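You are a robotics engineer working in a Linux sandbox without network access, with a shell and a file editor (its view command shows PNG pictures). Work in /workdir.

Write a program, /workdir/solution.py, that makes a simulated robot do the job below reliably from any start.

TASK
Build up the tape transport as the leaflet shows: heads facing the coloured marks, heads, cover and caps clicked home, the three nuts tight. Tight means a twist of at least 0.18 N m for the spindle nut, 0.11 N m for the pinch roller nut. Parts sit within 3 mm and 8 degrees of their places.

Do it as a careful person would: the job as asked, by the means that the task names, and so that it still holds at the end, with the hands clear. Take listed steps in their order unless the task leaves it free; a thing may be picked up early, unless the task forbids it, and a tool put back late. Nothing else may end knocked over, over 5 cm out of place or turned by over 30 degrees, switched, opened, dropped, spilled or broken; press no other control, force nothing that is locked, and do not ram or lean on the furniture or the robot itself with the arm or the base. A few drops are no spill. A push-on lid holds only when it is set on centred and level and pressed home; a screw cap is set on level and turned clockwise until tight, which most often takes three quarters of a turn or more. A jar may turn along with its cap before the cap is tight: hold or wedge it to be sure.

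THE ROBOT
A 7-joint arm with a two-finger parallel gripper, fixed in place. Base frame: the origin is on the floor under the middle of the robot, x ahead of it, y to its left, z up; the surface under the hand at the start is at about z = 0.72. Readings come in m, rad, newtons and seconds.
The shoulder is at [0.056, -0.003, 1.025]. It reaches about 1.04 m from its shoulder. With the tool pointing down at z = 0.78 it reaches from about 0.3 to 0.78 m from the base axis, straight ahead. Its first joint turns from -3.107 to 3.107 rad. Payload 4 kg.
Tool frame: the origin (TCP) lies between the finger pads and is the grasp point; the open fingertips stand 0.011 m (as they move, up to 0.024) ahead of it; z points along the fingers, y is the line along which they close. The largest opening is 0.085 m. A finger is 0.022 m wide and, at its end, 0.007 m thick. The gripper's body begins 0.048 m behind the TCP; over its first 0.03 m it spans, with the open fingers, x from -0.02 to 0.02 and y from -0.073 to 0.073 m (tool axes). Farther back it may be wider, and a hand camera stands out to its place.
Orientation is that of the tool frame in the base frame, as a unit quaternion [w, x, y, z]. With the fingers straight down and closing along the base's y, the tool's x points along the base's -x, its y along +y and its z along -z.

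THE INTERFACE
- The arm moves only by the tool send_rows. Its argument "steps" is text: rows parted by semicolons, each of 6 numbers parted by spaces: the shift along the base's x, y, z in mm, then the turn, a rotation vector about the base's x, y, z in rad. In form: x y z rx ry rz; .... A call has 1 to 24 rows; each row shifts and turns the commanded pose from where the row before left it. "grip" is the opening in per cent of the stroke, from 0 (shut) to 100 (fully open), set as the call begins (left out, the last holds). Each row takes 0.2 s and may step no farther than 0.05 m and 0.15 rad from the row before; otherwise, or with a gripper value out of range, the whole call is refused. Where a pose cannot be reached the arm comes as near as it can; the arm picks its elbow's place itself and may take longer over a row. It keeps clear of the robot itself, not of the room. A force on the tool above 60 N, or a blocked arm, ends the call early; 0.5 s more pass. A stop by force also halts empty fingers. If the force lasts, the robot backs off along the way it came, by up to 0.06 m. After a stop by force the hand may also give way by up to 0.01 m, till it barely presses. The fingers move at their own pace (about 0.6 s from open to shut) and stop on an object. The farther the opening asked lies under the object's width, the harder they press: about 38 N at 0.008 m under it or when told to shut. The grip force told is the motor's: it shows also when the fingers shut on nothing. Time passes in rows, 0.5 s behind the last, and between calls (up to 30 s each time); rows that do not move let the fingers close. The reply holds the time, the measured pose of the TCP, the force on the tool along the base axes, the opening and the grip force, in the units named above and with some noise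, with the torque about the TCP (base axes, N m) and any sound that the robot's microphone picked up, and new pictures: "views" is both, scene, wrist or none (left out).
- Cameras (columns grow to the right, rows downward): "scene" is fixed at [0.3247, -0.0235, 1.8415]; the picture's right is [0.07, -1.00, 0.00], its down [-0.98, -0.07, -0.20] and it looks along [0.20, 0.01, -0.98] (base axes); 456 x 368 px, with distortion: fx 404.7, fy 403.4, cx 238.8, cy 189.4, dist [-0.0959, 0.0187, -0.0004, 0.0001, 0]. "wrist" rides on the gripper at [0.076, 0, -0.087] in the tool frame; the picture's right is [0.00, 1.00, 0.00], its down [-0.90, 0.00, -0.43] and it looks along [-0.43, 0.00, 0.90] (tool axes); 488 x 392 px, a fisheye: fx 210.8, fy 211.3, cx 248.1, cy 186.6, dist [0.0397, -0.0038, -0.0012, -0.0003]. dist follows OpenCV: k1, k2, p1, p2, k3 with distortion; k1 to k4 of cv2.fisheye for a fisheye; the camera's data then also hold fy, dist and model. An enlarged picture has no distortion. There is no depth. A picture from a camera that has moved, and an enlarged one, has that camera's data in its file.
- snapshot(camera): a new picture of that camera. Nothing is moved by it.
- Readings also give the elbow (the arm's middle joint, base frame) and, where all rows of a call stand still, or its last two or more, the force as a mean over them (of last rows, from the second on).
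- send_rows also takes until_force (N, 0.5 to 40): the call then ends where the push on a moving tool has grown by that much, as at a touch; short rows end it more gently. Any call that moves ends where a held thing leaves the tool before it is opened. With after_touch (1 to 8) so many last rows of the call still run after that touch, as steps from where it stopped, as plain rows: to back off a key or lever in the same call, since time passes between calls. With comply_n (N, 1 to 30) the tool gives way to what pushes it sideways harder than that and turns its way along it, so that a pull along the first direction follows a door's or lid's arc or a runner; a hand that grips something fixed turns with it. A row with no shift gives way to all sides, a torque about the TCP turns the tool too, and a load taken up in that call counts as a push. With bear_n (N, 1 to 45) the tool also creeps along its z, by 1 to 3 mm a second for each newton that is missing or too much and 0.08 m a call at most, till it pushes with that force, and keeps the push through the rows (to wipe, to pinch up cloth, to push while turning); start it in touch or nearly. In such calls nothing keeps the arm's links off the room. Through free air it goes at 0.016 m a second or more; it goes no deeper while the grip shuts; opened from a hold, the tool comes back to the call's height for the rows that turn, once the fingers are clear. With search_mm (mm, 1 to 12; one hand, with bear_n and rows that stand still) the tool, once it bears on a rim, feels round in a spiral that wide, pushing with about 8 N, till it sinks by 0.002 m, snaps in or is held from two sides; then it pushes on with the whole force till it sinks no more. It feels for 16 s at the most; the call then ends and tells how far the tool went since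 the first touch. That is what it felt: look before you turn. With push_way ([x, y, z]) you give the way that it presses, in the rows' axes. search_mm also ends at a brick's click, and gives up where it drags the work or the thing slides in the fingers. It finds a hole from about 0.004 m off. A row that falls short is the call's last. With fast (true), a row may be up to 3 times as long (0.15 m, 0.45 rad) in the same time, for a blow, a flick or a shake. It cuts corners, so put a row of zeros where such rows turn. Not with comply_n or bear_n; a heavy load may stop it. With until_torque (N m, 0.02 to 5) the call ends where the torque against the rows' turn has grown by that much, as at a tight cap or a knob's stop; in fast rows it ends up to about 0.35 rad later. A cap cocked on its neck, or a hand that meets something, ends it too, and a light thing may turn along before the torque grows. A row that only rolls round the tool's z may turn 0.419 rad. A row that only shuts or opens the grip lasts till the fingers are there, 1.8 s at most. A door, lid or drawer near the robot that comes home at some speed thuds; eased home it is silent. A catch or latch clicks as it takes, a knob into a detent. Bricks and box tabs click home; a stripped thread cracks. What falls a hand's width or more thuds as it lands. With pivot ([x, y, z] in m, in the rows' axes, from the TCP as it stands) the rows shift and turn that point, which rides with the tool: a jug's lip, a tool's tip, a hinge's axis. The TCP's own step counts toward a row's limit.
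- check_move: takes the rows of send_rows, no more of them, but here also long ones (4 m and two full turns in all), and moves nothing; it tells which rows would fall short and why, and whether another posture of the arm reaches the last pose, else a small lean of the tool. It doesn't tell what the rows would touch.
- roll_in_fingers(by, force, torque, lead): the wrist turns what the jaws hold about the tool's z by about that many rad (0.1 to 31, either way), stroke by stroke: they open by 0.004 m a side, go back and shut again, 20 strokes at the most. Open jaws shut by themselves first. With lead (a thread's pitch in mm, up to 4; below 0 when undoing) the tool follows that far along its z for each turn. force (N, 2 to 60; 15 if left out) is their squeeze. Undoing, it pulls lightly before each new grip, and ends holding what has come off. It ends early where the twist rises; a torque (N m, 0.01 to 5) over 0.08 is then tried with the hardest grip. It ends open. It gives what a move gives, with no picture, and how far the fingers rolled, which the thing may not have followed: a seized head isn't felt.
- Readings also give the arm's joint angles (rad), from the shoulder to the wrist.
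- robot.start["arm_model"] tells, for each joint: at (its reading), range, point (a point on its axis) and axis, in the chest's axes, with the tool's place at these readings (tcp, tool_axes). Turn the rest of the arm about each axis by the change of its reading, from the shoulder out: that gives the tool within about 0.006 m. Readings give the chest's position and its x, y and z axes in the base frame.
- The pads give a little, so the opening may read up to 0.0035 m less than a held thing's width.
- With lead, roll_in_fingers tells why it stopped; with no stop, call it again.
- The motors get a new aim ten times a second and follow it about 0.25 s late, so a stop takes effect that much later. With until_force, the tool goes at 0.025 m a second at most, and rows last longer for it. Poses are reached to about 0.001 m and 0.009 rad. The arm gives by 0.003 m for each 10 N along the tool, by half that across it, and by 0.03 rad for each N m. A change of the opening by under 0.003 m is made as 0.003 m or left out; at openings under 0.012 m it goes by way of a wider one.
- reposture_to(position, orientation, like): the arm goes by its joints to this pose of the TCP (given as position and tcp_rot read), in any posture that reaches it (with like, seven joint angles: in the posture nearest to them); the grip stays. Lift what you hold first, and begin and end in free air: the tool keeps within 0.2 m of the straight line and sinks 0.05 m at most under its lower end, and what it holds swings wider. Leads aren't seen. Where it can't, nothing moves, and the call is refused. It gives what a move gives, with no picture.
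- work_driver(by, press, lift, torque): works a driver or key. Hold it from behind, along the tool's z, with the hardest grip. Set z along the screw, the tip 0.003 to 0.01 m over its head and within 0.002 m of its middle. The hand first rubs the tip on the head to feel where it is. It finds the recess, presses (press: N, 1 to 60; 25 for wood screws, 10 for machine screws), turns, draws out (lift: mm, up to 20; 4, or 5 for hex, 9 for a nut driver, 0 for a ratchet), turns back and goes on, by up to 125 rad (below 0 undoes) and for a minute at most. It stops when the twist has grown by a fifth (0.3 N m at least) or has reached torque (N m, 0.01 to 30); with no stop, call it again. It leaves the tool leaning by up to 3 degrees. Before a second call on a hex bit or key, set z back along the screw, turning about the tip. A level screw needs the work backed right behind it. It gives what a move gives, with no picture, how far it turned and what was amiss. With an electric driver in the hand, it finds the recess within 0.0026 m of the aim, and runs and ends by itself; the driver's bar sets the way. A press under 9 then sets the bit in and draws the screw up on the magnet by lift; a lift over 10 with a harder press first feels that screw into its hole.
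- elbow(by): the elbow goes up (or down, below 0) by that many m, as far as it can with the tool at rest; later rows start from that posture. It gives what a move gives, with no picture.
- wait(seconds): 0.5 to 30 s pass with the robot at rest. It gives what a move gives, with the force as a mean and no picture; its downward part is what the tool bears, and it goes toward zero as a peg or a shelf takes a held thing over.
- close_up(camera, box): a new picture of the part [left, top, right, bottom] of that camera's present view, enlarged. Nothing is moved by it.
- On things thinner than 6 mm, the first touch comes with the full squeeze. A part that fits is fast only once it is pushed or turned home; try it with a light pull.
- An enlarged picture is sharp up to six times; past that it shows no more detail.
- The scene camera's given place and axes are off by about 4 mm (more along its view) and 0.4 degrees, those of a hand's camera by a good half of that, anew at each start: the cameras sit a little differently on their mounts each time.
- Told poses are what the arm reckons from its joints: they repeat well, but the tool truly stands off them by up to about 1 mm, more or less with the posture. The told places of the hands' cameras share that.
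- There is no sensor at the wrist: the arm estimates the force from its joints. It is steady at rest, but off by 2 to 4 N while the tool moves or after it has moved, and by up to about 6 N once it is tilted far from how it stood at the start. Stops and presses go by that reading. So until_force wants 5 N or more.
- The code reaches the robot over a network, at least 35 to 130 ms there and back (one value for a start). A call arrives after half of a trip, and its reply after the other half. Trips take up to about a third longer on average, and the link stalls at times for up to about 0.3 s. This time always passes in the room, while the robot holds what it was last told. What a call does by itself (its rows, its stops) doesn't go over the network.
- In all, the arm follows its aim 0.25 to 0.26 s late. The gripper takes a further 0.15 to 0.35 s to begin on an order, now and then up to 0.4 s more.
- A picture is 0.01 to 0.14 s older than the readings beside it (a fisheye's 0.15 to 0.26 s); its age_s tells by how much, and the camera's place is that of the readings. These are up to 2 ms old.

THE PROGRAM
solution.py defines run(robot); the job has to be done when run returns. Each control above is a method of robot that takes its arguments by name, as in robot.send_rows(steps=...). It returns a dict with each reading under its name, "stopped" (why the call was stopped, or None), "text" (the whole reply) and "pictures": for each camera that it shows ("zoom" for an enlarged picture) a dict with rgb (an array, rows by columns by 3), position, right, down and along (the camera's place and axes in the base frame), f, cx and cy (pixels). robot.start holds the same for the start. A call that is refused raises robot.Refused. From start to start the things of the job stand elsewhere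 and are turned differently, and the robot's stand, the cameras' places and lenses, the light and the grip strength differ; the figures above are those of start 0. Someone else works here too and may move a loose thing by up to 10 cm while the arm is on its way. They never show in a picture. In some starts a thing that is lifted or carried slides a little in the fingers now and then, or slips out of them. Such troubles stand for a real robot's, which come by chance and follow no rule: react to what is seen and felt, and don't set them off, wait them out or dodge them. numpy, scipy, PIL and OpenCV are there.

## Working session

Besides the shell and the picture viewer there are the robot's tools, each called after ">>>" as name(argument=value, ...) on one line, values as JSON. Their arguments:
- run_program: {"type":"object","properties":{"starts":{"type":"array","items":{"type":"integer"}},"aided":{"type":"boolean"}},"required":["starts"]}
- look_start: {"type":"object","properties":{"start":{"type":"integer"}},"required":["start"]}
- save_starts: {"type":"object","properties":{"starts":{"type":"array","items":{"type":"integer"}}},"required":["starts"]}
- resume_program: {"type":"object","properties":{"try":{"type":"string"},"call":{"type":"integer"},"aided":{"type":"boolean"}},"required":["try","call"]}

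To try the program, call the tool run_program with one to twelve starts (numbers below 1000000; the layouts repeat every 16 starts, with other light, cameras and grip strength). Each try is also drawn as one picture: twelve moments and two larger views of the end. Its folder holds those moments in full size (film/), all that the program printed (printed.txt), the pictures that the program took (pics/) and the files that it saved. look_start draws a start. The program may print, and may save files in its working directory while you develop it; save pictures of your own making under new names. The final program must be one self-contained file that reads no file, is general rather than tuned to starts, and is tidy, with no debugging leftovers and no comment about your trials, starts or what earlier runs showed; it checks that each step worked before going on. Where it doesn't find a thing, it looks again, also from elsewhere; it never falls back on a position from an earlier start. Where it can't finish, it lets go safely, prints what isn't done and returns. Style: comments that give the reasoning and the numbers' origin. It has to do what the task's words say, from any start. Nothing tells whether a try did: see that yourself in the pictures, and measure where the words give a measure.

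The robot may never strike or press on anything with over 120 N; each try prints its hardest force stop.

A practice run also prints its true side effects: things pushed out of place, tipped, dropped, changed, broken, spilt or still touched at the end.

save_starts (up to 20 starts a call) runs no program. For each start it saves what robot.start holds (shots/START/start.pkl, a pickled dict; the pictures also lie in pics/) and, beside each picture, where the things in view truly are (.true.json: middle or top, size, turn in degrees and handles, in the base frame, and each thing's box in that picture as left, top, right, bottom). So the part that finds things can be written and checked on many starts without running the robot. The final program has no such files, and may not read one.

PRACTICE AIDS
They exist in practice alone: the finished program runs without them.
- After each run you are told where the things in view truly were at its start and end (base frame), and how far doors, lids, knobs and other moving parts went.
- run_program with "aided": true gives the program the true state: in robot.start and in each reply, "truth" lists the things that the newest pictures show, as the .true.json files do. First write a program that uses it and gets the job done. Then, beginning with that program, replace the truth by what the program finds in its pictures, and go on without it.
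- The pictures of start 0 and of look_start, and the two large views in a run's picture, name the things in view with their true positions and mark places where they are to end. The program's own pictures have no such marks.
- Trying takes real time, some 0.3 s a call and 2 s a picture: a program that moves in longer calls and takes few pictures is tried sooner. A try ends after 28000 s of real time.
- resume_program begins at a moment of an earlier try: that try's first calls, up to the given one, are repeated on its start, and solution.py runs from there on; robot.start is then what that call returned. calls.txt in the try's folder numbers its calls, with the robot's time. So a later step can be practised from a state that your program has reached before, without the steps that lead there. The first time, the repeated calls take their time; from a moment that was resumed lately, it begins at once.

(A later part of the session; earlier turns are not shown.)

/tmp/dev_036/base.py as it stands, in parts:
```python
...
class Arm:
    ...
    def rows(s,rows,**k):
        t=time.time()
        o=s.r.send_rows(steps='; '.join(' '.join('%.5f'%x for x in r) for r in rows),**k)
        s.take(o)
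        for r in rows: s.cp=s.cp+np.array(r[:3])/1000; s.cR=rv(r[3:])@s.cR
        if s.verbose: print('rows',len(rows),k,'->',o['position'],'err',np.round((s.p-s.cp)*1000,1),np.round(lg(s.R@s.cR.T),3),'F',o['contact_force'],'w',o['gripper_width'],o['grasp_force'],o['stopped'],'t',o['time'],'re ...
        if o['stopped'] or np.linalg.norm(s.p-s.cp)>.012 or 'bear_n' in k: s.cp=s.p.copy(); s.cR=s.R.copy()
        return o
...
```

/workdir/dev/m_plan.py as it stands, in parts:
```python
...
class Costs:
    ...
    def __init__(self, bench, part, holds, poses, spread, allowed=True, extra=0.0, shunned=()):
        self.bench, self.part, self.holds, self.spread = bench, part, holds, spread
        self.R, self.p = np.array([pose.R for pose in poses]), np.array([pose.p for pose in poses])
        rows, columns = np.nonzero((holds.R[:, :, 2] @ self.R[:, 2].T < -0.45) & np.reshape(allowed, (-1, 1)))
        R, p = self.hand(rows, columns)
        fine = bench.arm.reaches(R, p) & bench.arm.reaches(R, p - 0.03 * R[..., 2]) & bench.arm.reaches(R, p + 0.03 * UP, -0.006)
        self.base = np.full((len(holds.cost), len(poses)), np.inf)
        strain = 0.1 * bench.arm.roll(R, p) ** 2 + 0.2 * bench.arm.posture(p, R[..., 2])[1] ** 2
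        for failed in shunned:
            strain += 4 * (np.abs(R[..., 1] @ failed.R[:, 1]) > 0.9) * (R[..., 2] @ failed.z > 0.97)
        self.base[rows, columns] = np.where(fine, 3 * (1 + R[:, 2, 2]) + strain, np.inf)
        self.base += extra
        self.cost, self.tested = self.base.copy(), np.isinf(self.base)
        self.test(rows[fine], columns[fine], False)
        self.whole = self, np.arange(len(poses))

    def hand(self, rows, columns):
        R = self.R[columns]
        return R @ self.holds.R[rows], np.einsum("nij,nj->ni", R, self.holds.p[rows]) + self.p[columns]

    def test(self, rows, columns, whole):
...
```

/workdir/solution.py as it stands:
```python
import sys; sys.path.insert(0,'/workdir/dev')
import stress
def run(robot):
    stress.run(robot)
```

```bash
cd /workdir/dev; python - <<'E'
s=open('m_plan.py').read()
s=s.replace("""        self.test(rows[fine], columns[fine], False)
        self.whole = self, np.arange(len(poses))
""","""        self.test(rows[fine], columns[fine], False)

    @property
    def whole(self):
        return self, np.arange(len(self.p))
""")
open('m_plan.py','w').write(s)
E
timeout 500 python t_chain2.py 1 > /tmp/o.txt 2>&1; grep -v "^    " /tmp/o.txt; tail -3 /tmp/o.txt; grep -c . /tmp/reinsp_a.txt;  grep -h "BAD\|rss\|Error" /tmp/reinsp_a.txt | tail -40
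```

```text
play head [0.6, 0.0, 0.8] F | [0.6, 0.0, 0.8]>[0.6, 0.0, 0.8](47)>X(50)>Y(57)>Y(8) F | [-0.7, 0.0, 0.8]>[-0.7, 0.0, 0.8](49)>x(50)>y(53)>y(7) F | [-0.7, 0.0, 0.8]>[-0.7, 0.0, 0.8](49)>x(50)>y(53)>y(7) F | X>X(48)>Y(53)>Y(8) F | X>X(48)>Y(53)>Y(8) F | x>x(49)>y(53)>y(8) F | D>y(12) F
head cover D>Y(55)>U(5) F | D>y(55)>U(5) F | X>[0.6, 0.0, 0.8](16) F | x>[-0.6, 0.0, 0.8](19) F | Y>U(5) F
pinch roller X>U(7) F
guide roller X>U(7) F
pinch roller nut D>X(57)>[0.3, 0.0, 1.0](9) F | X>[0.3, -0.0, 1.0](9) F
roller cap D>[1.0, 0.0, -0.3](57)>[0.3, 0.0, 1.0](10) F | X>[0.3, 0.0, 1.0](10) F
reel table D>X(51)>U(7) F | D>X(51)>U(7) F | X>U(7) F | [0.3, 0.0, -1.0]>X(50)>U(7) F
spindle nut D>X(52)>U(8) F | X>[0.5, 0.0, 0.9](13) F
    spindle nut X 5.8 rss 154 peak 327
    spindle nut X>[0.5, 0.0, 0.9](13) 0.9 rss 154 peak 327
spindle nut D>X(52)>U(8) F | X>[0.5, 0.0, 0.9](13) F
51
```

```bash
cd /workdir/dev; cat m_find.py
```

```text
from m_kinds import *


# ---------------------------------------------------------------- finding parts in pictures
# A fit is scored by the share of its outline that the pictures bear out. Chance gives up to 0.25; a true fit gives
# 0.45 to 0.8, as faint edges are missed. The limits below lie between the two, lower where a second look follows.

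FINE = np.array([2.5, 2, 1.5, 1, 0.7]) * MM      # shrinking reaches for a fit that is nearly right


def enclosure(view, frame, spots, radius):
    """How fully (0 to 1) each spot (in the frame) is ringed by edges from 5 mm to the radius away, as a part's middle is.

    Edges that the earlier view shows as well don't count. The work is done on cells of 2 mm.
    """
    eye, level, far = frame.inverse()(view.camera.p), spots[..., 2].mean(), round(radius / (2 * MM))
    xs, ys = (eye[k] + np.arange(-300, 301) * MM for k in (0, 1))
    grid = frame(np.stack(np.broadcast_arrays(xs[:, None], ys[None, :], level), -1))
    now, before = (cv2.resize(edge_field(sample(v.rgb, v.project(grid)), 1.0, 1.2), (301, 301), interpolation=cv2.INTER_AREA)
                   if v else np.zeros((301, 301, 2), np.float32) for v in (view, view.earlier))
    around = []
    for a in np.arange(12) * np.pi / 6:
        across = np.float32([np.cos(2 * a), np.sin(2 * a)])
        fresh = now @ across - np.maximum(cv2.dilate(before @ across, np.ones((3, 3))), 0)
        ends = [tuple(np.round(far + r * np.array([np.cos(a), np.sin(a)])).astype(int).tolist()) for r in (2.5, far)]
        spoke = cv2.line(np.zeros((2 * far + 1,) * 2, np.uint8), *ends, 1)
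        around.append(cv2.dilate(fresh, spoke, borderType=cv2.BORDER_REPLICATE))
    weakest = np.sort(around, 0)[1:7].mean(0)
    on_level = (spots - eye)[..., 1::-1] * (eye[2] - level) / (eye[2] - spots[..., 2:])
    return sample(np.pad(weakest, 1), on_level / (2 * MM) + 151)


def matches(kind, turns, point, shifts, cell, view):
    """How well a part's outline matches the view's edges in each orientation (rows), at each shift from the point (columns).

    All are tried at once, as a sparse matrix of outlines times the view's shifted edge fields.
    """
    half, fine = int(1.15 * kind.radius / cell) + 1, max(2, round(cell / (0.9 * MM)))
    distance, sight = np.linalg.norm(view.camera.p - point), unit(view.camera.p - point)
    right = unit(np.cross(view.camera.R[:, 1], -sight))
    axes = np.c_[right, np.cross(right, sight), sight]

    def flatten(points):
        local = points @ axes
        return local[..., :2] / (1 - local[..., 2:] / distance) / cell

    slides = np.round(flatten(shifts)).astype(int)
    slide = np.abs(slides).max()
    ticks = np.arange(-(half + slide) * fine, (half + slide) * fine + 1) * cell / fine
    grid = point + ticks[None, :, None] * axes[:, 0] + ticks[:, None, None] * axes[:, 1]
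    field = sum(sign * edge_field(sample(v.rgb, v.project(grid)), 0.9, 0.55 * fine)[::fine, ::fine]
                for sign, v in ((1, view), (-1, view.earlier)) if v)
    shifted = np.lib.stride_tricks.sliding_window_view(field, (2 * slide + 1,) * 2, (0, 1)).reshape(-1, (2 * slide + 1) ** 2)
    points, tangents = kind.sketch(sight @ turns) @ turns.transpose(0, 2, 1)
    column, row = np.clip(np.round(flatten(points)).astype(int) + half, 0, 2 * half).transpose(2, 0, 1)
    u, v = unit(tangents @ axes[:, :2]).transpose(2, 0, 1)
    index = 2 * (row * (2 * half + 1) + column)
    outlines = sparse.csr_matrix(((np.stack([v * v - u * u, -2 * u * v], 2) / u.shape[1]).astype(np.float32).ravel(),
                                  np.stack([index, index + 1], 2).ravel(), np.arange(len(turns) + 1) * 2 * u.shape[1]),
                                 (len(turns), len(shifted)))
    return (outlines @ shifted)[:, (slides[:, 1] + slide) * (2 * slide + 1) + slides[:, 0] + slide]


def search(kind, turns, point, reach, floor, views, count=2):
    """The likeliest poses of a part whose middle is within reach of the point and whose lowest point is in the floor's range."""
    cell = max(1.3 * MM, kind.radius / 14)
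    steps = np.arange(-np.ceil(reach / cell), np.ceil(reach / cell) + 1) * cell
    under = -((kind.shape.points[::3] - kind.middle) @ turns[:, 2].T).min(0)
    heights = np.arange(floor[0] + under.min(), floor[1] + under.max() + cell, 1.5 * cell)
    best, middles = np.full(len(turns), -9.0), np.zeros((len(turns), 3))
    # Taken in layers and batches, the tables stay under 20 MB.
    for layer, batch in itertools.product(np.array_split(heights, len(heights) // 9 + 1),
                                          np.array_split(np.arange(len(turns)), len(turns) // 900 + 1)):
        centre, shifts = np.r_[point[:2], layer.mean()], lattice(steps, steps, layer - layer.mean())
        total = sum(matches(kind, turns[batch], centre, shifts, cell, view) for view in views) / len(views)
        lowest = layer[None, :] - under[batch, None]
        total[np.tile((lowest < floor[0] - cell) | (lowest > floor[1] + cell), len(steps) ** 2)] = -8
        better = total.max(1) > best[batch]
        best[batch[better]], middles[batch[better]] = total.max(1)[better], centre + shifts[total.argmax(1)[better]]
    found = []
    for _ in range(min(count, len(turns))):
        i = np.argmax(best)
        found.append((best[i], Pose(turns[i], middles[i] - turns[i] @ kind.middle)))
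        best[np.einsum("nij,ij->n", turns, turns[i]) > 1 + 2 * np.cos(0.5)] = -9
    return found


def tones(rgb, white):
    c = np.log(rgb / white + 0.05)
    return np.stack([c[..., 0] - c[..., 1], (c[..., 0] + c[..., 1]) / 2 - c[..., 2], c.mean(-1)], -1)


def likeness(name, pose, views, white):
    """How well (0 to 1) the painted faces have this part's colour. Glare pales level faces, so the richest samples count."""
    kind, tone = LOOKS[name]
    samples = []
    for view in views:
        points = pose(kind.paint[~kind.shape.hides(kind.paint, pose.inverse()(view.camera.p))])
        points = points[view.shows(points)]
        if len(points):
            samples.append(tones(sample(view.rgb, view.project(points)), white))
    # A reel table on its top and a head on its back show only bare metal, and steep sides that mirror what is round them.
    if sum(map(len, samples)) < 4 or (kind is HEAD and pose.R[2, 0] < -0.8):
        return 0.5
    samples = np.vstack(samples)
    rich = np.linalg.norm(samples[:, :2], axis=1)
    seen = np.r_[np.median(samples[rich >= np.percentile(rich, 65), :2], 0), np.percentile(samples[:, 2], 75)]
    return 1 / (1 + np.sum(((seen - tone) / [0.35, 0.65, 1.0]) ** 2) ** 2)


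def back_to_front(name, pose, view, white):
    """Whether a head has its colour where its bare metal face should be, rather than as far towards its back."""
    tone, colour = np.array(LOOKS[name][1][:2]), []
    for x in (-9.2, 8.1):
        points = np.vstack([lattice(x, (-8.9, 8.9), range(3, 20, 4)), lattice(x, (-4, 0, 4), (0.1, 21.9))]) * MM
        points = pose(points[~HEAD.shape.hides(points, pose.inverse()(view.camera.p))])
        points = points[view.shows(points)]
        if len(points) < 3:
            return False
        colour.append(np.median(tones(sample(view.rgb, view.project(points)), white)[:, :2] @ tone) / (tone @ tone))
    return colour[0] > colour[1] + 0.2


def evidence(kind, pose, views):
    """The length of outline (mm a view) that the pictures bear out beyond chance, and the share of it."""
    found = np.concatenate([support(kind.shape, pose, view) for view in views])
    return np.sum(found - 0.25) * kind.shape.step / len(views), found.sum() / max(len(found), 20)


def jiggled(kind, pose, views):
    """Bevels show as double edges that a fit can stick on, so it is restarted from all round while that helps."""
    size = max(1.5 * MM, kind.radius / 9)
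    best = evidence(kind, pose, views)[0]
    for _ in range(3):
        before = best
        for step in np.vstack([np.eye(6), -np.eye(6)]) * np.repeat([size, 0.09], 3):
            R = pose.R @ turn(step[3:])
            trial = refine(kind.shape, Pose(R, pose(kind.middle + step[:3]) - R @ kind.middle), views,
                           np.geomspace(0.8 * size, 0.7 * MM, 6), (0.004, 0.15))
            if (length := evidence(kind, trial, views)[0]) > best:
                best, pose = length, trial
        if best < 1.03 * before:
            break
    return pose


def best_pose(kind, poses, views):
    """The best fit from these first guesses. A head's body is nearly square, so its quarter turns are tried as well."""
    if kind is HEAD:
        turns = [turn(UP * quarter * np.pi / 2) for quarter in (1, 2, 3)]
        poses = poses + [poses[0] * Pose(R, (X - R @ X) * x * MM) for R in turns for x in (0, 1.5)]
    poses = [refine(kind.shape, pose, views, FINE, (0.003, 0.1)) for pose in poses]
    poses = sorted(poses, key=lambda pose: -evidence(kind, pose, views)[0])[:3]
    return max((jiggled(kind, pose, views) for pose in poses), key=lambda pose: evidence(kind, pose, views)[0])


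SMALL = [name for name in LOOKS if name != "head cover"]


class Finder:
    """Keeps the bench's list of loose parts true to what the hand's camera sees."""

    def __init__(self, bench):
        self.bench = bench
        self.first_views = {}    # the survey's view from each station
        self.doubtful = []
        self.lost = None         # where a part left the fingers and where it had lain, until it is found again

    def floor(self, point, radius):
        """The lowest and highest level that a part lying about here can rest on, be it on another part or a cord."""
        deck = self.bench.deck
        around = deck.inverse()(point) + np.vstack([circle(radius, 0), circle(radius / 2, 0)])
        levels = ground(around[:, 0], around[:, 1]) + deck.p[2]
        outlines = [part.pose(part.kind.shape.points) for part in self.bench.parts]
        tops = [points[:, 2].max() for points in outlines if np.linalg.norm((points - point)[:, :2], axis=1).min() < radius / 2]
        return levels.min() - MM, max(levels.max(), *tops, 0) + 4 * MM

    def sunk(self, kind, pose):
        """How deep a part at this pose would be in the deck or the leaflet."""
        balls = np.c_[kind.shape.points, np.zeros(len(kind.shape.points))]
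        return max(0.0, -self.bench.clearance(balls, pose, self.bench.fixtures()[2:]))

    def identify(self, point, views, names, reach=0.009):
        """The best of the named parts about this point that isn't listed yet, scored by its edges and its colour, or None."""
        best = None
        for kind in dict.fromkeys(LOOKS[name][0] for name in names):
            floor, fits = self.floor(point, kind.radius + reach), []
            reaches = np.geomspace(max(2.5 * MM, kind.radius / 8), 0.7 * MM, 10)
            for turns in [kind.resting] + kind.askew:
                favour = 1.1 if turns is kind.resting else 1.0
                for _, pose in search(kind, turns, point, reach, floor, views, 6 if kind in (HEAD, COVER) else 2):
                    pose = refine(kind.shape, pose.shifted(UP * self.sunk(kind, pose)), views, reaches[::2], (0.004, 0.15))
                    if self.part_at(pose(kind.middle)) is None:
                        fits.append((favour * evidence(kind, pose, views)[0], favour, pose))
            polished = []
            for _, favour, pose in sorted(fits, key=lambda fit: -fit[0])[:3 if kind in (HEAD, COVER) else 1]:
                pose = refine(kind.shape, pose.shifted(UP * self.sunk(kind, pose)), views, reaches[2:], (0.004, 0.15))
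                length, share = evidence(kind, pose, views)
                # The deck's markings and the leaflet's pictures can pass for parts, but only for ones sunk into them.
                if self.sunk(kind, pose) < 5 * MM:
                    polished.append((favour * length, share, pose))
            if not polished:
                continue
            length, share, pose = max(polished, key=lambda fit: fit[0])
            for name in (name for name in names if LOOKS[name][0] is kind):
                like = likeness(name, pose, views, self.bench.white)
                merit = max(length, 0) ** 0.5 * share ** 2 * like
                if share > 0.3 and like > 0.1 and (best is None or merit > best[0]):
                    best = merit, Part(name, pose, share * like ** 0.25)

    def showing(self, views, point, radius):
        """The nearest views that show most of what lies round a point."""
        ring = point + circle(radius, 0.004, 8)
        views = sorted(views, key=lambda view: np.linalg.norm(view.camera.p - point))
        return [view for view in views if view.shows(ring).sum() >= 6][:4]

    def suspects(self, views, least, radius=0.02):
        """Places in these views where a small part seems to lie, the likeliest first.

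        Where they are compared with earlier ones, only what has come since counts, and it may lie on another part.
        """
        deck, corner = self.bench.deck, np.array([DESK_NEAR, -540]) * MM
        x, y = np.meshgrid(np.arange(DESK_NEAR, DESK_FAR - 10, 2) * MM, np.arange(-540, DESK_LEFT + 5, 2) * MM, indexing="ij")
        levels = ground(x, y)
        for part in self.bench.parts if views[0].earlier else []:
            points = deck.inverse()(part.pose(part.kind.shape.points))
            footprint = cv2.convexHull(np.round((points[:, :2] - corner)[:, ::-1] / (2 * MM)).astype(np.int32))
            levels = np.maximum(levels, cv2.fillConvexPoly(levels.copy(), footprint, points[:, 2].max()))
        spots = np.dstack([x, y, levels + 10 * MM])
        coarse, total, weights = deck(spots[::3, ::3]), 0, 0.3
        for view in views:
            # A place counts where it is seen free and from within 45 degrees of straight above.
            seen = unit(view.camera.p - coarse)[..., 2] > 0.7
            for each in filter(None, (view, view.earlier)):
                seen[seen] = each.shows(coarse[seen] + UP * 0.006, 20)
            weight = cv2.resize(cv2.erode(seen.astype(np.float32), np.ones((3, 3))), x.shape[::-1])
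            total, weights = total + weight * enclosure(view, deck, spots, radius), weights + weight
        ringed = cv2.GaussianBlur(total / weights, (0, 0), 1.5)
        peaks = (ringed == cv2.dilate(ringed, np.ones((15, 15)))) & (ringed > least)
        return deck(spots[peaks][np.argsort(-ringed[peaks])])

    def cover_suspects(self, views, ups):
        """The cover is too long to be ringed by edges, so its outline is slid over everything, tile by tile."""
        found = []
        for (x, y, _), up in itertools.product(lattice(np.arange(-300, 301, 100), np.arange(-400, 401, 100), 0) * MM, ups):
            point = self.bench.deck(np.array([x, y, ground(x, y) + 0.015]))
            near = self.showing(views, point, 0.05)
            for match, pose in search(COVER, spun([up], 72), point, 0.052, self.floor(point, 0.07), near) if near else []:
                if match > 0.15 and (seeing := self.showing(views, pose.p, 0.05)):
                    pose = refine(COVER.shape, pose, seeing, np.geomspace(8, 1.5, 6) * MM, (0.006, 0.15))
                    merit = evidence(COVER, pose, seeing)[0]
                    if seeing[0].earlier:
                        merit -= max(0, evidence(COVER, pose, [view.earlier for view in seeing])[0])
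                    merit *= likeness("head cover", pose, seeing, self.bench.white)
                    found.append((merit * len(seeing) / (len(seeing) + 1), pose(COVER.middle)))
        return [point for _, point in sorted(found, key=lambda fit: -fit[0])[:4]]

    def part_at(self, point):
        for part in self.bench.parts:
            inside = part.kind.shape.gap(part.pose.inverse()(point[None]), np.zeros(1)) < 3 * MM
            if inside or np.linalg.norm(point - part.middle) < 0.3 * part.kind.radius:
                return part
        return None

    def sweep(self, views, points, names):
        """For each of the points that no known part explains: the best of the named parts there, or None."""
        found = []
        for point in points:
            if self.part_at(point) is None:
                near, reach = self.showing(views, point, 0.02), 0.014 if "head cover" in names else 0.009
                found.append((point, self.identify(point, near, names, reach) if near else None))
        return found

    def survey(self):
        """Lists the parts on the board and the desk. Their names are first guesses, to be confirmed from close by."""
        deck, parts, views = self.bench.deck, self.bench.parts, self.bench.overview(STATIONS)
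        self.first_views = dict(zip(STATIONS, views))
        covers = [part for _, part in self.sweep(views, self.cover_suspects(views, [UP]), ["head cover"]) if part]
        parts += sorted(covers, key=lambda part: -part.score)[:1]
        points = [point for point in self.suspects(views, 0.3) if ground(*deck.inverse()(point)[:2]) < 0]
        for point, part in self.sweep(views, points[:15], SMALL):
            if part and part.score > 0.4:
                parts.append(part)
            else:
                self.doubtful.append(point)

    def laid_flat(self, part, views):
        """A part that lies nearly flat on one level lies quite flat, which settles what the pictures show least well."""
        kind, pose, deck = part.kind, part.pose, self.bench.deck
        up = max(kind.rests, key=lambda up: up @ pose.R[2])
        points = deck.inverse()(pose(kind.shape.points))
        levels = ground(points[:, 0], points[:, 1])
        if angle(up, pose.R[2]) > 0.18 or np.ptp(levels) > 0 or abs(points[:, 2].min() - levels[0]) > 2 * MM:
            return pose
        R = swing(pose.R @ up, UP) @ pose.R
        flat = refine(kind.shape, Pose(R, part.middle - R @ kind.middle), views, np.array([1.2, 1, 0.7]) * MM,
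                      (0.003, 0.003, 0.003, 1e-4, 1e-4, 0.1))
        return flat if evidence(kind, flat, views)[1] > 0.87 * evidence(kind, pose, views)[1] else pose

    def cords_round(self, part, views):
        """Points of the coloured leads and plugs near a part: those that look vivid in every view that shows them."""
        deck, span = self.bench.deck, np.arange(-1, 1.01, 0.04) * (part.kind.radius + 0.03)
        points = deck(lattice(span, span, np.arange(2, 15, 2) * MM) + np.r_[deck.inverse()(part.middle)[:2], DESK_LEVEL * MM])
        points = points[ground(*deck.inverse()(points).T[:2]) < (DESK_LEVEL + 1) * MM]
        votes, back = np.zeros(len(points)), part.pose.inverse()
        for view in views if len(points) else []:
            seen = view.shows(points) & ~part.kind.shape.hides(back(points), back(view.camera.p), 2 * MM)
            red, yellow, _ = tones(sample(view.rgb, view.project(points)), self.bench.white).T
            # The desk is grey and the board brown, (0.35, 0.5) on these scales.
            votes += seen * np.where(np.hypot(red - 0.2, 0.7 * (yellow - 0.3)) > 0.6, 1, -len(views))
        return points[votes >= 2]

    def inspect(self, point, name):
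        """Looks closely at a place where the named part is expected, and lists whatever part really lies there."""
        bench, known = self.bench, self.part_at(point)
        views = bench.close_views(point, LOOKS[name][0].radius)
        known = known if known and not known.fitted else None
        if known:
            bench.parts.remove(known)
        expected = known is not None and known.name == name
        # A reel table's hub can pass for a roller, so a part that turns up unexpectedly has to beat all others.
        # The name sought comes first, which settles a tie.
        rivals = [name] + [other for other in SMALL if other != name and name in SMALL]
        part = self.identify(point, views, [name], 0.014) if expected else None
        if part is None or part.score < 0.55:
            second = self.identify(point, views, rivals, 0.014 if name in SMALL else 0.03)
            part = second if name in SMALL or part is None or (second and second.score > part.score) else part
        if part is None and known and known.inspected:
            part = known      # put down in a pose that isn't searched for, it may still fit as it was left
        if part is None:
            return None
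        part.pose = best_pose(part.kind, [part.pose] + ([known.pose] if known and known.kind is part.kind else []), views)
        colours = {other: likeness(other, part.pose, views, bench.white) for other in rivals + [part.name]
                   if LOOKS[other][0] is part.kind}
        part.name = max(colours, key=colours.get)
        part.score = evidence(part.kind, part.pose, views)[1] * colours[part.name] ** 0.25
        if part.score < (0.43 if part.name == name else 0.48) or self.part_at(part.middle):
            return None
        # A nut is taken to be the way up that it was left, or else upright; its post will tell if it isn't.
        top = known.pose.z if known and known.inspected and known.name == part.name else UP
        if part.kind in (PINCH_NUT, SPINDLE_NUT) and part.pose.z @ top < 0:
            part.pose = part.kind.flipped(part.pose)
        part.pose, part.inspected = self.laid_flat(part, views), True
        bench.parts.append(part)
        bench.cords = self.cords_round(part, views)
        return part

    def leads(self, name, goal):
        """Places worth a close look for the named part. Each list is drawn up only when the ones before have failed."""
        def loose():
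            return [part for part in self.bench.parts if not part.fitted and (part.name in SMALL) == (name in SMALL)]

        def unexplained(stations):
            views = self.bench.overview(stations)
            for view, at in zip(views, stations):
                view.earlier = self.first_views.get(at)
            if name not in SMALL:
                points = self.cover_suspects(views, COVER.rests)
            else:
                # Compared with the survey's views, grain and shadows give less than 0.1, a part that is new 0.15 to 0.5.
                points = self.suspects(views, 0.1 if views[0].earlier else 0.2, max(0.02, LOOKS[name][0].radius))

            def promise(lead):
                point, part = lead
                return (part.score if part else 0) + 0.3 * (self.part_at(point - UP * 0.012) is None)

            return [point for point, _ in sorted(self.sweep(views, points[:32], [name]), key=promise, reverse=True)[:8]]

        def round_about(point):
            # Moved or dropped, a part is most likely still within a hand's width or two of where it was.
            nearest = sorted(STATIONS, key=lambda at: np.linalg.norm(self.bench.deck.inverse()(point)[:2] / MM - at))[:4]
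            return unexplained([at for at in STATIONS if at in nearest])

        # A dropped part may lie in the way of its twin, so it is looked for first. Over its post, it may have slid onto it.
        if self.lost:
            if np.linalg.norm((self.lost[0] - goal)[:2]) < 0.03:
                yield goal
            yield from round_about(self.lost[0])
            yield self.lost[1]
            yield from unexplained(STATIONS)
        for part in sorted(loose(), key=lambda part: (not part.inspected, -part.score)):
            if part.name == name:
                yield part.middle
                yield from round_about(part.middle)
        while self.doubtful and name in SMALL:
            yield self.doubtful.pop(0)
        yield from [part.middle for part in sorted(loose(), key=lambda part: part.score) if not part.inspected]
        yield from unexplained(STATIONS)
        # From other places there is nothing to compare with, which finds a part that has hardly moved.
        yield from unexplained([(x - 60, y + 90) for x, y in STATIONS])

    def locate(self, name, goal):
        for point in self.leads(name, goal):
            part = self.inspect(point, name)
            if part and part.name == name:
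                self.lost = None
                return part
        return None
```

```bash
cd /workdir/dev; cat m_view.py m_fit.py m_arm.py m_bench.py; cat build.py
```

```text
from m_geom import *


# ---------------------------------------------------------------- pictures and fitting

def camera_pose(picture):
    """The told pose of a picture's camera: x right, y down, z along the view."""
    axes = np.array([picture["right"], picture["down"], picture["along"]], float).T
    return Pose(Rotation.from_matrix(axes).as_matrix(), picture["position"])


class View:
    """An enlarged (so undistorted) picture, its camera, and the things known to stand in the way."""

    def __init__(self, picture, camera, screens=()):
        self.rgb = np.ascontiguousarray(picture["rgb"])
        self.camera = camera
        self.f, self.centre = picture["f"], np.array([picture["cx"], picture["cy"]])
        self.screens = list(screens)
        self.earlier = None      # a view from the same place to compare with, where only what is new matters
        self.tensors = {}

    def project(self, points):
        c = (points - self.camera.p) @ self.camera.R
        return c[..., :2] / np.maximum(c[..., 2:], 1e-3) * self.f + self.centre

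    def scale(self, point):
        """Pixels per metre at this point."""
        return self.f / max((point - self.camera.p) @ self.camera.z, 0.02)

    def shows(self, points, margin=3):
        uv = self.project(points)
        seen = np.all((uv > margin) & (uv < np.array(self.rgb.shape[1::-1]) - 1 - margin), 1)
        for shape, pose in self.screens:
            back = pose.inverse()
            seen[seen] = ~shape.hides(back(points[seen]), back(self.camera.p), 0.5 * MM)
        return seen

    def tensor(self, blur):
        if blur not in self.tensors:
            self.tensors[blur] = edge_tensor(self.rgb, blur)
        return self.tensors[blur]


def edge_tensor(rgb, blur):
    """Colour gradients of the log picture (the hand's shadow scales brightness), as a double-angle vector.

    The 12 grey levels added keep the grain in dark places down; blur / 3.2 makes a gradient as long as its step is high.
    """
    smooth = cv2.GaussianBlur(np.log(rgb.astype(np.float32) + 12), (0, 0), blur)
    gx, gy = (cv2.Sobel(smooth, cv2.CV_32F, dx, 1 - dx) * (blur / 3.2) for dx in (1, 0))
    return np.dstack([(gx * gx - gy * gy).mean(2), 2 * (gx * gy).mean(2)])


def sample(image, pixels):
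    pixels = np.asarray(pixels, np.float32)
    flat = pixels.reshape(-1, 1, 2) if pixels.ndim == 2 else pixels
    out = cv2.remap(image, flat, None, cv2.INTER_LINEAR, borderMode=cv2.BORDER_REPLICATE)
    return out.reshape(pixels.shape[:-1] + image.shape[2:])


def outline(shape, pose, view):
    """The edge points of a placed shape that this view shows: indices, places, pixels, normals in the picture."""
    eye = pose.inverse()(view.camera.p)
    points, tangents = shape.edges(eye)
    index = np.flatnonzero(~shape.hides(points, eye))
    index = index[view.shows(pose(points[index]))]
    world = pose(points[index])
    uv = view.project(world)
    along = view.project(world + 1e-4 * tangents[index] @ pose.R.T) - uv
    # An edge that points at the camera has no direction in the picture.
    keep = np.linalg.norm(along, axis=1) > 0.25e-4 * view.scale(pose.p)
    along = unit(along[keep])
    return index[keep], world[keep], uv[keep], np.c_[-along[:, 1], along[:, 0]]


def nearest_edges(view, uv, normal, reach):
    """For each point the offset (px) along its normal to the likeliest edge within reach, and that edge's quality."""
    blur = 1.2 if reach < 9 else 2.0
    s = np.arange(-np.ceil(reach) - 1, np.ceil(reach) + 2)
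    grid = uv[:, None] + s[None, :, None] * normal[:, None]
    side = np.c_[normal[:, 1], -normal[:, 0]][:, None] * 2 * blur
    tensor = sum(sample(view.tensor(blur), grid + k * side) for k in (-1, 0, 1)) / 3
    double = np.c_[normal[:, 0] ** 2 - normal[:, 1] ** 2, 2 * normal[:, 0] * normal[:, 1]]
    aligned = np.einsum("nsk,nk->ns", tensor, double)
    # The step in log brightness, less what runs more than some 20 degrees askew.
    step = np.sqrt(np.maximum(3 * aligned - 2 * np.linalg.norm(tensor, axis=2), 0))
    left, mid, right = step[:, :-2], step[:, 1:-1], step[:, 2:]
    # A step of 5 per cent stands just clear of the grain and counts half.
    quality = np.where((mid >= left) & (mid > right), mid ** 2 / (mid ** 2 + 0.05 ** 2), 0)
    best = np.argmax(quality * (1 + 0.15 * np.log(mid + 0.05)) * np.exp(-(s[1:-1] / reach) ** 2), 1)
    pick = (np.arange(len(uv)), best)
    fine = 0.5 * (left[pick] - right[pick]) / np.minimum(left[pick] - 2 * mid[pick] + right[pick], -1e-9)
    return s[1:-1][best] + np.clip(fine, -0.5, 0.5), quality[pick]
from m_arm import *


def refine(shape, pose, views, reaches, trust=(0.01, 0.3)):
    """Pulls a pose onto the edges in the views, searching within each of the reaches (m) in turn.

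    trust is how far (m, rad) the first pose may be off; it holds what the pictures leave open.
    """
    first, hold = pose, np.repeat(trust, 3) ** -2.0 if len(trust) == 2 else np.array(trust) ** -2.0
    for reach in reaches:
        off = np.r_[pose.p - first.p, turn_vector(pose.R @ first.R.T)]
        H, g = np.diag(hold), -hold * off
        for view in views:
            J, miss, weight = edge_terms(shape, pose, view, reach)
            H += J.T @ (J * weight[:, None])
            g += J.T @ (miss * weight)
        pose = pose.nudged(np.linalg.solve(H, g))
    return pose


def edge_terms(shape, pose, view, reach):
    """How each edge point moves across its edge with a nudge of the pose, how far it is off (m), and its weight."""
    _, points, uv, normal = outline(shape, pose, view)
    if not len(points):
        return np.zeros((0, 6)), np.zeros(0), np.zeros(0)
    depth = (points - view.camera.p) @ view.camera.z
    reach_px = max(1.5, reach * view.f / depth.mean())
    offset, quality = nearest_edges(view, uv, normal, reach_px)
    across = np.c_[normal, -np.sum(normal * (uv - view.centre), 1) / view.f] @ view.camera.R.T
    noise = 0.25 * MM + 0.5 * depth / view.f      # the outlines' own error, and half a pixel
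    weight = quality / (1 + (offset / (0.4 * reach_px)) ** 2) / noise ** 2
    return np.c_[across, np.cross(points - pose.p, across)], offset * depth / view.f, weight


def support(shape, pose, view):
    """For each edge point that should show, how well (0 to 1) the picture has an edge there."""
    _, _, uv, normal = outline(shape, pose, view)
    if not len(uv):
        return np.zeros(0)
    slack = max(1.0, 0.45 * MM * view.scale(pose.p))
    offset, quality = nearest_edges(view, uv, normal, 1.5 * slack)
    return quality * np.exp(-(offset / slack) ** 2)


def plan_view(view, frame, xs, ys, level):
    """The picture laid onto a level of the frame (rows along x, columns along y), and where it shows that level."""
    grid = frame(np.stack(np.broadcast_arrays(xs[:, None], ys[None, :], level), -1))
    return sample(view.rgb, view.project(grid)), view.shows(grid.reshape(-1, 3)).reshape(grid.shape[:2])


def edge_field(rgb, blur=0.8, spread=0.7):
    """Edge directions with strengths levelled, so that a faint outline counts like a bright one."""
    tensor = edge_tensor(rgb, blur)
    return cv2.GaussianBlur(tensor / (np.linalg.norm(tensor, axis=2, keepdims=True) + 0.06 ** 2), (0, 0), spread)


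def stencil(cells, normal, size):
    """Edge points (in cells, as column and row) drawn as a field like edge_field's."""
    field = np.zeros((size, size, 2), np.float32)
    column, row = np.clip(np.round(cells).astype(int), 0, size - 1).T
    np.add.at(field, (row, column), np.c_[normal[:, 0] ** 2 - normal[:, 1] ** 2, 2 * normal[:, 0] * normal[:, 1]])
    return field


def spot_deck(view, level):
    """The deck's pose from one wide view, trying every turn of its flat markings at this level."""
    cell, half = 3 * MM, 65
    middle = view.camera.p
    xs, ys = (middle[k] + np.arange(-170, 171) * cell for k in (0, 1))
    rgb, seen = plan_view(view, Pose(), xs, ys, level)
    field = edge_field(rgb) * seen[..., None].astype(np.float32)
    flat = DECK.points[:, 2] < 10 * MM
    found = []
    for yaw in np.radians(np.arange(0, 360, 2)):
        R = turn(UP * yaw)
        points, along = DECK.points[flat] @ R.T, DECK.tangents[flat] @ R.T
        match = cv2.matchTemplate(field, stencil(points[:, 1::-1] / cell + half, along[:, :2] * [-1, 1], 2 * half + 1),
                                  cv2.TM_CCORR)
        _, best, _, (column, row) = cv2.minMaxLoc(match)
        found.append((best, Pose(R, (xs[row + half], ys[column + half], level))))
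    return refine(DECK, max(found, key=lambda f: f[0])[1], [view], np.array([6, 4, 3, 2]) * MM, (0.01,) * 3 + (1e-3, 1e-3, 0.1))


def fit_mount(views, deck, reaches):
    """The deck's pose, and how the hand camera truly sits against its told pose, from views with varied hand poses.

    Each view also has six unknowns of its own, as the told poses are off by some tenths of a millimetre.
    """
    told, mount, own = [view.camera for view in views], Pose(), np.zeros((len(views), 6))
    spread = np.r_[[0.02] * 3, [0.05] * 3, [0.005] * 3, [0.01] * 3, np.tile([0.3 * MM] * 3 + [5e-4] * 3, len(views))]
    for reach in reaches:
        H, g = np.diag(spread ** -2.0), -np.r_[np.zeros(12), own.ravel()] / spread ** 2
        for i, view in enumerate(views):
            view.camera = (told[i] * mount).nudged(own[i])
            J, miss, weight = edge_terms(DECK, deck, view, reach)
            by_camera = -np.c_[J[:, :3], J[:, 3:] + np.cross(deck.p - view.camera.p, J[:, :3])]
            full = np.zeros((len(J), len(g)))
            full[:, :6], full[:, 12 + 6 * i:18 + 6 * i] = J, by_camera
            full[:, 6:12] = np.c_[by_camera[:, :3] @ told[i].R, by_camera[:, 3:] @ told[i].R]
            H += full.T @ (full * weight[:, None])
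            g += full.T @ (miss * weight)
        step = np.linalg.solve(H, g)
        deck, mount = deck.nudged(step[:6]), mount.nudged(step[6:12])
        own += step[12:].reshape(-1, 6)
    return deck, mount
from m_model import *


# ---------------------------------------------------------------- the arm

DOWN = np.diag([-1.0, 1.0, -1.0])
STILL = np.zeros(6)


class Setback(Exception):
    """A step didn't go as planned; the caller looks again and retries."""


class GivenUp(Exception):
    """Retrying hasn't helped."""


class Arm:
    """Moves the tool and tells which poses it can take."""

    def __init__(self, robot):
        self.robot = robot
        model = robot.start["arm_model"]
        joints = np.array(model["point"])
        self.shoulder = np.array(robot.start["chest position"]) + joints[1] + [0, -joints[1][1], 0]
        self.upper, self.fore, self.hand = np.linalg.norm(np.diff([*joints[1:6:2], model["tcp"]], axis=0), axis=1)
        self.heard = ""
        self.note(robot.start)

    def note(self, reply):
        w, x, y, z = reply["tcp_rot"]
        self.reply = reply
        self.pose = Pose(Rotation.from_quat([x, y, z, w]).as_matrix(), reply["position"])
        self.aim = self.pose      # the commanded pose, from which rows count, as far as it is known
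        self.opening = reply["gripper_width"]
        self.force = np.array(reply.get("mean force", reply["contact_force"]))
        self.heard += reply["text"]
        return reply

    def call(self, control, **arguments):
        try:
            return self.note(getattr(self.robot, control)(**arguments))
        except self.robot.Refused as refusal:
            raise Setback(f"the robot refused a move ({refusal})") from None

    def posture(self, position, direction):
        """With the elbow up and the tool along this direction: the wrist's distance, twist, bend and bending axis."""
        span = position - self.hand * direction - self.shoulder
        distance = np.linalg.norm(span, axis=-1, keepdims=True)
        out = span / distance
        dip = np.arccos(np.clip((self.fore ** 2 + distance ** 2 - self.upper ** 2) / (2 * self.fore * distance), -1, 1))
        forearm = out * np.cos(dip) - unit(UP - out * out[..., 2:]) * np.sin(dip)
        axis, hinge = unit(np.cross(forearm, direction)), np.cross(UP, out)
        twist = np.arctan2(np.sum(np.cross(axis, hinge) * forearm, -1), np.sum(axis * hinge, -1))
        return distance[..., 0], twist, np.arccos(np.clip(np.sum(forearm * direction, -1), -1, 1)), axis

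    def roll(self, R, position):
        """The last joint's angle in that posture."""
        axis = self.posture(position, R[..., 2])[3]
        return np.arctan2(np.sum(np.cross(axis, R[..., 1]) * R[..., 2], -1), -np.sum(axis * R[..., 1], -1))

    def reaches(self, R, position, spare=0.0):
        """Within reach, with the elbow and the wrist clear of their straight positions and stops (2.04 and 3.05 rad)."""
        distance, twist, bend, _ = self.posture(position, R[..., 2])
        return ((distance < self.upper + self.fore - 0.012 - spare) & (distance > 0.27) & (bend > 0.4) & (bend < 1.9)
                & (np.abs(twist) < 1.6) & (np.abs(self.roll(R, position)) < 2.55))

    def joints(self, pose):
        """The seven joint angles of the elbow-up posture."""
        distance, twist, bend, axis = self.posture(pose.p, pose.z)
        out = unit(pose.p - self.hand * pose.z - self.shoulder)
        rise = np.arccos(np.clip((self.upper ** 2 + distance ** 2 - self.fore ** 2) / (2 * self.upper * distance), -1, 1))
        shoulder = angle(UP, out) - rise
        return [np.arctan2(out[1], out[0]), shoulder, 0.0, angle(UP, turn(-axis * bend) @ pose.z) - shoulder,
                twist, bend, self.roll(pose.R, pose.p)]

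    def swivel(self):
        """How far the elbow has swung aside from its highest place."""
        out = unit(self.pose.p - self.hand * self.pose.z - self.shoulder)
        elbow = np.array(self.reply["elbow"]) - self.shoulder
        return angle(UP - out * out[2], elbow - out * (out @ elbow))

    def reposture(self, pose):
        """Goes by the joints to a pose high in free air, in the elbow-up posture that all plans assume."""
        x, y, z, w = Rotation.from_matrix(pose.R).as_quat()
        self.call("reposture_to", position=pose.p.tolist(), orientation=[w, x, y, z], like=[float(a) for a in self.joints(pose)])

    def rows(self, rows, grip=None, **options):
        """Sends rows (m, rad) in as many calls as it takes, up to the first stop."""
        if grip is not None:
            options["grip"] = float(np.clip(100 * grip / STROKE, 0, 100))
        rows = np.array(rows) * [1000, 1000, 1000, 1, 1, 1]
        for first in range(0, len(rows), 24):
            steps = "; ".join(" ".join(f"{x:.5f}" for x in row) for row in rows[first:first + 24])
            if self.call("send_rows", steps=steps, **options)["stopped"]:
                break
        return self.reply["stopped"]

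    def rest(self, rows=2, **options):
        return self.follow([], rest=rows, **options)

    def follow(self, poses, step=0.035, rest=0, **options):
        """Goes through the poses on straight lines."""
        rows, last = [], self.aim
        for pose in poses:
            row = np.r_[pose.p - last.p, turn_vector(pose.R @ last.R.T)]
            n = int(max(np.linalg.norm(row[:3]) / step, np.linalg.norm(row[3:]) / 0.145)) + 1
            rows += [row / n] * n
            last = pose
        stopped = self.rows(rows + [STILL] * rest, **options)
        # Sticking joints leave the tool half a millimetre off, now this way and now that; only what lasts is made up for.
        if not stopped and "bear_n" not in options and np.linalg.norm(last.p - self.pose.p) < 1.5 * MM:
            self.aim = Pose(self.pose.R, last.p + 0.35 * (self.pose.p - last.p))
        return stopped

    def settle(self, pose, within=0.7 * MM, tries=3):
        for _ in range(tries):
            if np.linalg.norm(pose.p - self.pose.p) < within and np.linalg.norm(turn_vector(pose.R @ self.pose.R.T)) < 0.012:
                break
            if self.follow([pose], rest=2):
                raise Setback("the hand was stopped while settling")

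    def between(self, goal):
        """Poses from here to the goal that turn the last joint evenly, so that it never runs into its stop."""
        start = self.pose
        roll = self.roll(start.R, start.p)
        roll += 2 * np.pi * np.round((self.reply["joint angles"][6] - roll) / (2 * np.pi))
        end = self.roll(goal.R, goal.p)
        n = int(max(np.linalg.norm(goal.p - start.p) / 0.03, (abs(end - roll) + angle(start.z, goal.z)) / 0.135)) + 1
        poses = []
        for share in np.arange(1, n) / n:
            position = start.p + share * (goal.p - start.p)
            z = unit(start.z + share * (goal.z - start.z))
            # A wrist that comes near to straight may flip over, so it is kept bent.
            for _ in range(20):
                if self.posture(position, z)[2] < 0.38:
                    z = turn(0.02 * unit(np.cross(UP, position))) @ z
            y = -turn(-z * (roll + share * (end - roll))) @ self.posture(position, z)[3]
            poses.append(Pose(np.c_[np.cross(y, z), y, z], position))
        return poses + [goal]
from m_fit import *


# ---------------------------------------------------------------- the bench: what stands where, moving and looking

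def facing(yaw, lean=(0, 0, 0)):
    """The tool pointing down, turned by yaw and then leant by a rotation vector."""
    return turn(lean) @ turn(UP * yaw) @ DOWN


class Bench:
    def __init__(self, robot):
        self.robot, self.arm = robot, Arm(robot)
        self.lens = robot.start["pictures"]["wrist"]
        self.told_camera = self.arm.pose.inverse() * camera_pose(self.lens)
        self.mount = Pose()
        self.deck = None
        self.parts = []
        self.cords = np.zeros((0, 3))
        self.white = None

    # -- room to move

    def fixtures(self):
        if self.deck is None:
            return []
        return [(shape, self.deck) for shape in (DESK, BOARD, DECK, WALL, SHELVES)] + [(LEAFLET, self.deck * LEAFLET_ON_DECK)]

    def obstacles(self, but=None):
        return self.fixtures() + [(part.kind.shape, part.pose) for part in self.parts if part is not but]

    def clearance(self, balls, pose, obstacles):
        """The least gap between the balls, placed at this pose, and the obstacles."""
        centres, gap = pose(balls[:, :3]), 1.0
        for shape, place in obstacles:
            gap = min(gap, shape.gap((centres - place.p) @ place.R, balls[:, 3]))
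        return gap

    def travel(self, goal, grip=None, load=None, but=None, rest=1):
        """Goes to a pose in free air, rising over what is in the way by no more than it takes."""
        arm = self.arm
        balls = hand_balls(arm.opening if grip is None else max(grip, arm.opening))
        balls = balls if load is None else np.vstack([balls, load])
        obstacles = self.obstacles(but)
        poses = [arm.pose] + arm.between(goal)
        ends = [self.clearance(balls, pose, obstacles) for pose in (poses[0], poses[-1])]
        lifts = []
        for pose in poses:
            # Loose things stand up to 30 mm high and may have been moved, so the middle of a way is kept above that.
            away = [np.linalg.norm(pose.p - end.p) + 0.1 * np.linalg.norm(turn_vector(pose.R @ end.R.T))
                    for end in (poses[0], poses[-1])]
            wanted = min(0.014, *(gap - MM + 0.3 * d for gap, d in zip(ends, away)))
            lift = 0.0
            if self.deck is not None:
                lowest = np.min(pose(balls[:, :3])[:, 2] - balls[:, 3])
                lift = np.clip(self.deck.p[2] - 0.004 - lowest, 0, min(away))
            while lift < 0.2 and self.clearance(balls, pose.shifted(UP * lift), obstacles) < wanted:
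                lift += 0.006
            lifts.append(lift)
        padded = np.r_[0, lifts, 0]
        lifts = np.max([padded[:-2], padded[1:-1], padded[2:]], 0)
        way = [pose.shifted(UP * lift) for pose, lift in zip(poses, lifts)]
        stopped = arm.follow(way[0 if lifts[0] > 0 else 1:] + ([goal] if lifts[-1] > 0 else []), 0.045, rest, grip=grip)
        if stopped or np.linalg.norm(arm.pose.p - goal.p) > 0.012:
            raise Setback(f"the hand didn't arrive ({stopped})")
        if arm.swivel() > 0.4:
            arm.call("elbow", by=0.3)

    # -- looking

    def look(self, point, radius):
        """An enlarged picture from the hand's camera of what lies within the radius of a point."""
        lens = self.lens
        c = (self.arm.pose * self.told_camera).inverse()(point)
        corners = (c[:2] + radius * np.array([[-1, -1], [1, -1], [1, 1], [-1, 1]])) / max(c[2], 0.03)
        r = np.linalg.norm(corners, axis=1, keepdims=True)
        theta = np.arctan(r)
        bent = theta * (1 + sum(k * theta ** (2 * i + 2) for i, k in enumerate(lens["dist"][:4])))
        uv = corners / r * bent * [lens["f"], lens["fy"]] + [lens["cx"], lens["cy"]]
        uv = np.clip(uv, 0, lens["rgb"].shape[1::-1])
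        box = [int(v) for v in np.r_[np.floor(uv.min(0)), np.ceil(uv.max(0))]]
        try:
            picture = self.robot.close_up(camera="wrist", box=box)["pictures"]["zoom"]
        except self.robot.Refused as refusal:
            raise Setback(f"the robot refused a picture ({refusal})") from None
        told = camera_pose(picture)
        view = View(picture, told * self.mount)
        view.tool = told * self.told_camera.inverse()
        view.screens = [(finger_shape(self.arm.opening), view.tool)]
        return view

    def vantage(self, point, eye, within=0.45):
        """A hand pose that has the camera at the eye and the point in free view within this angle of its axis, or None."""
        arm, outward = self.arm, unit(np.cross(eye, UP))
        turns = np.array([facing(yaw, outward * lean) for lean in np.radians([0, 15, 30, 45, -15])
                          for yaw in np.radians(np.arange(0, 360, 15))])
        places = eye - turns @ self.told_camera.p
        sight = unit(point - eye) @ turns
        # The fingers come into view 25 degrees from the tool's axis, on the side away from the camera.
        fine = arm.reaches(turns, places, 0.005) & (sight @ self.told_camera.z > np.cos(within)) & (sight[:, 0] > -0.35)
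        cost = np.abs(arm.roll(turns, places) - arm.reply["joint angles"][6])
        cost += 2 * np.linalg.norm(turns[:, :, 2] - arm.pose.z, axis=1)
        balls, obstacles = hand_balls(STROKE), self.obstacles()
        for i in sorted(np.flatnonzero(fine), key=lambda i: cost[i])[:12]:
            if self.clearance(balls, Pose(turns[i], places[i]), obstacles) > 0.02:
                return Pose(turns[i], places[i])
        return None

    def look_from(self, point, offset, radius, grip=None):
        """Looks at a point from this offset, or from as near to it as the arm gets."""
        inward = -unit(point * [1, 1, 0])
        for pull in sorted(np.arange(-0.14, 0.3, 0.02), key=abs):
            pose = self.vantage(point, point + offset + pull * inward, 0.6)
            if pose is not None:
                self.travel(pose, grip, rest=2)
                view = self.look(point, radius)
                view.screens += self.fixtures()[2:] + [(part.kind.shape, part.pose) for part in self.parts if part.fitted]
                return view
        raise Setback("no place to look from")

    def find_deck(self):
        """Finds the deck from high up, then measures it and the camera's mount from five hand poses."""
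        self.arm.reposture(Pose(facing(np.pi / 2), (0.5, 0, 1.03)))
        level = 0.772   # the desk is told to be at about 0.72; the plate lies 52 mm above it
        for y in (0.05, 0.3, -0.2):
            view = self.look_from(np.array([0.55, y, level]), np.array([-0.03, 0, 0.36]), 0.33, STROKE)
            deck = spot_deck(view, level)
            if support(DECK, deck, view).mean() > 0.4:
                break
        else:
            raise Setback("the deck isn't in sight")
        self.deck, views = deck, []
        middle = deck(np.array([-25, 0, 0]) * MM)
        bearing = np.arctan2(middle[1], middle[0])
        # Half turns of the hand show the mount's error across the tool, opposite leans its error along it.
        for yaw, lean in np.radians([(90, -20), (90, 25), (180, 5), (270, 25), (270, -20)]):
            R = facing(bearing + yaw) @ turn([0, lean, 0])
            sight = R @ unit(self.told_camera.z + [0.2, 0, 0])
            self.travel(Pose(R, middle - 0.22 * sight - R @ self.told_camera.p), STROKE, rest=3)
            views.append(self.look(middle, 0.115))
        deck, self.mount = fit_mount(views, deck, np.array([9, 9, 8, 7, 6, 5, 4, 3, 2, 1.5, 1, 0.7, 0.5, 0.5]) * MM)
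        if min(support(DECK, deck, view).mean() for view in views) < 0.5:
            raise Setback("the deck doesn't match its pictures")
        self.deck = Pose(swing(deck.z, UP) @ deck.R, deck.p)
        plate = deck(np.array([(x, y, 0) for x in (-20, -10, 0, 10) for y in (-20, 0, 20)]) * MM)
        self.white = np.median(np.vstack([sample(view.rgb, view.project(plate)) for view in views]), 0)

    def overview(self, stations):
        """Views from above of the desk around these places (deck frame, mm)."""
        return [self.look_from(self.deck(np.array([x, y, BOARD_LEVEL]) * MM), np.array([-0.02, 0, 0.33]), 0.19, 0.012)
                for x, y in stations]

    def close_views(self, point, radius):
        """Three views of a thing, from directions some 30 degrees apart."""
        out = unit(point * [1, 1, 0])
        side = np.cross(UP, out)
        height = 0.17 + radius
        offsets = [height * (UP + 0.3 * side - 0.1 * out), height * (UP - 0.5 * out), height * (UP - 0.3 * side - 0.1 * out)]
        if (self.arm.pose.p - point) @ side < 0:
            offsets.reverse()
        return [self.look_from(point, offset, radius + 0.025, 0.06) for offset in offsets]


# Places (deck frame, mm) to look down on, in a winding order; views 380 mm wide from there overlap by half.
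STATIONS = [(x, y) for k, y in enumerate(range(-400, 401, 200)) for x in (-200, -20, 160)[::(-1) ** k]]
"""joins the modules into /workdir/solution.py"""
import re,sys
head=open('/workdir/dev/head.txt').read()
body=[]
for m in 'geom view model arm fit bench kinds find plan work'.split():
    s=open(f'/workdir/dev/m_{m}.py').read()
    s=re.sub(r'^(from \S+ import .*|import \S+)\n','',s,flags=re.M).strip('\n')
    body.append(s)
open(sys.argv[1] if len(sys.argv)>1 else '/workdir/solution.py','w').write(head+'\n'+'\n\n\n'.join(body)+'\n')
```

```bash
pkill -f t_reinsp; cd /workdir/dev; grep -c "^ok" /tmp/reinsp_a.txt; grep -v "^ok" /tmp/reinsp_a.txt | head; sed -i 's/|import \\S+)\\n/|import \\S+( as \\S+)?)\\n/' build.py; python build.py; cd ..; head -22 solution.py; python -c "import solution"; python -m pyflakes solution.py 2>&1 | head; wc -l solution.py; awk 'length>130' solution.py | wc -l; cp solution.py cand_037.py
```

```text
54
"""Builds up the tape transport in the leaflet's order.

Everything is measured with the hand's camera, by fitting known outlines to enlarged pictures: first the deck and the
camera's own mount, then each part just before it is taken, and again in the fingers over its place. A part that can't
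be taken as it has to be fitted is put down on the deck's plate and taken anew. Fitting goes by feel and by the clicks.
"""
import collections
import functools
import itertools

import cv2
import numpy as np
from scipy import sparse
from scipy.spatial import cKDTree
from scipy.spatial.transform import Rotation

MM = 0.001
UP = np.array([0.0, 0.0, 1.0])


# ---------------------------------------------------------------- geometry

python3.13: No module named pyflakes
1994 solution.py
2
```

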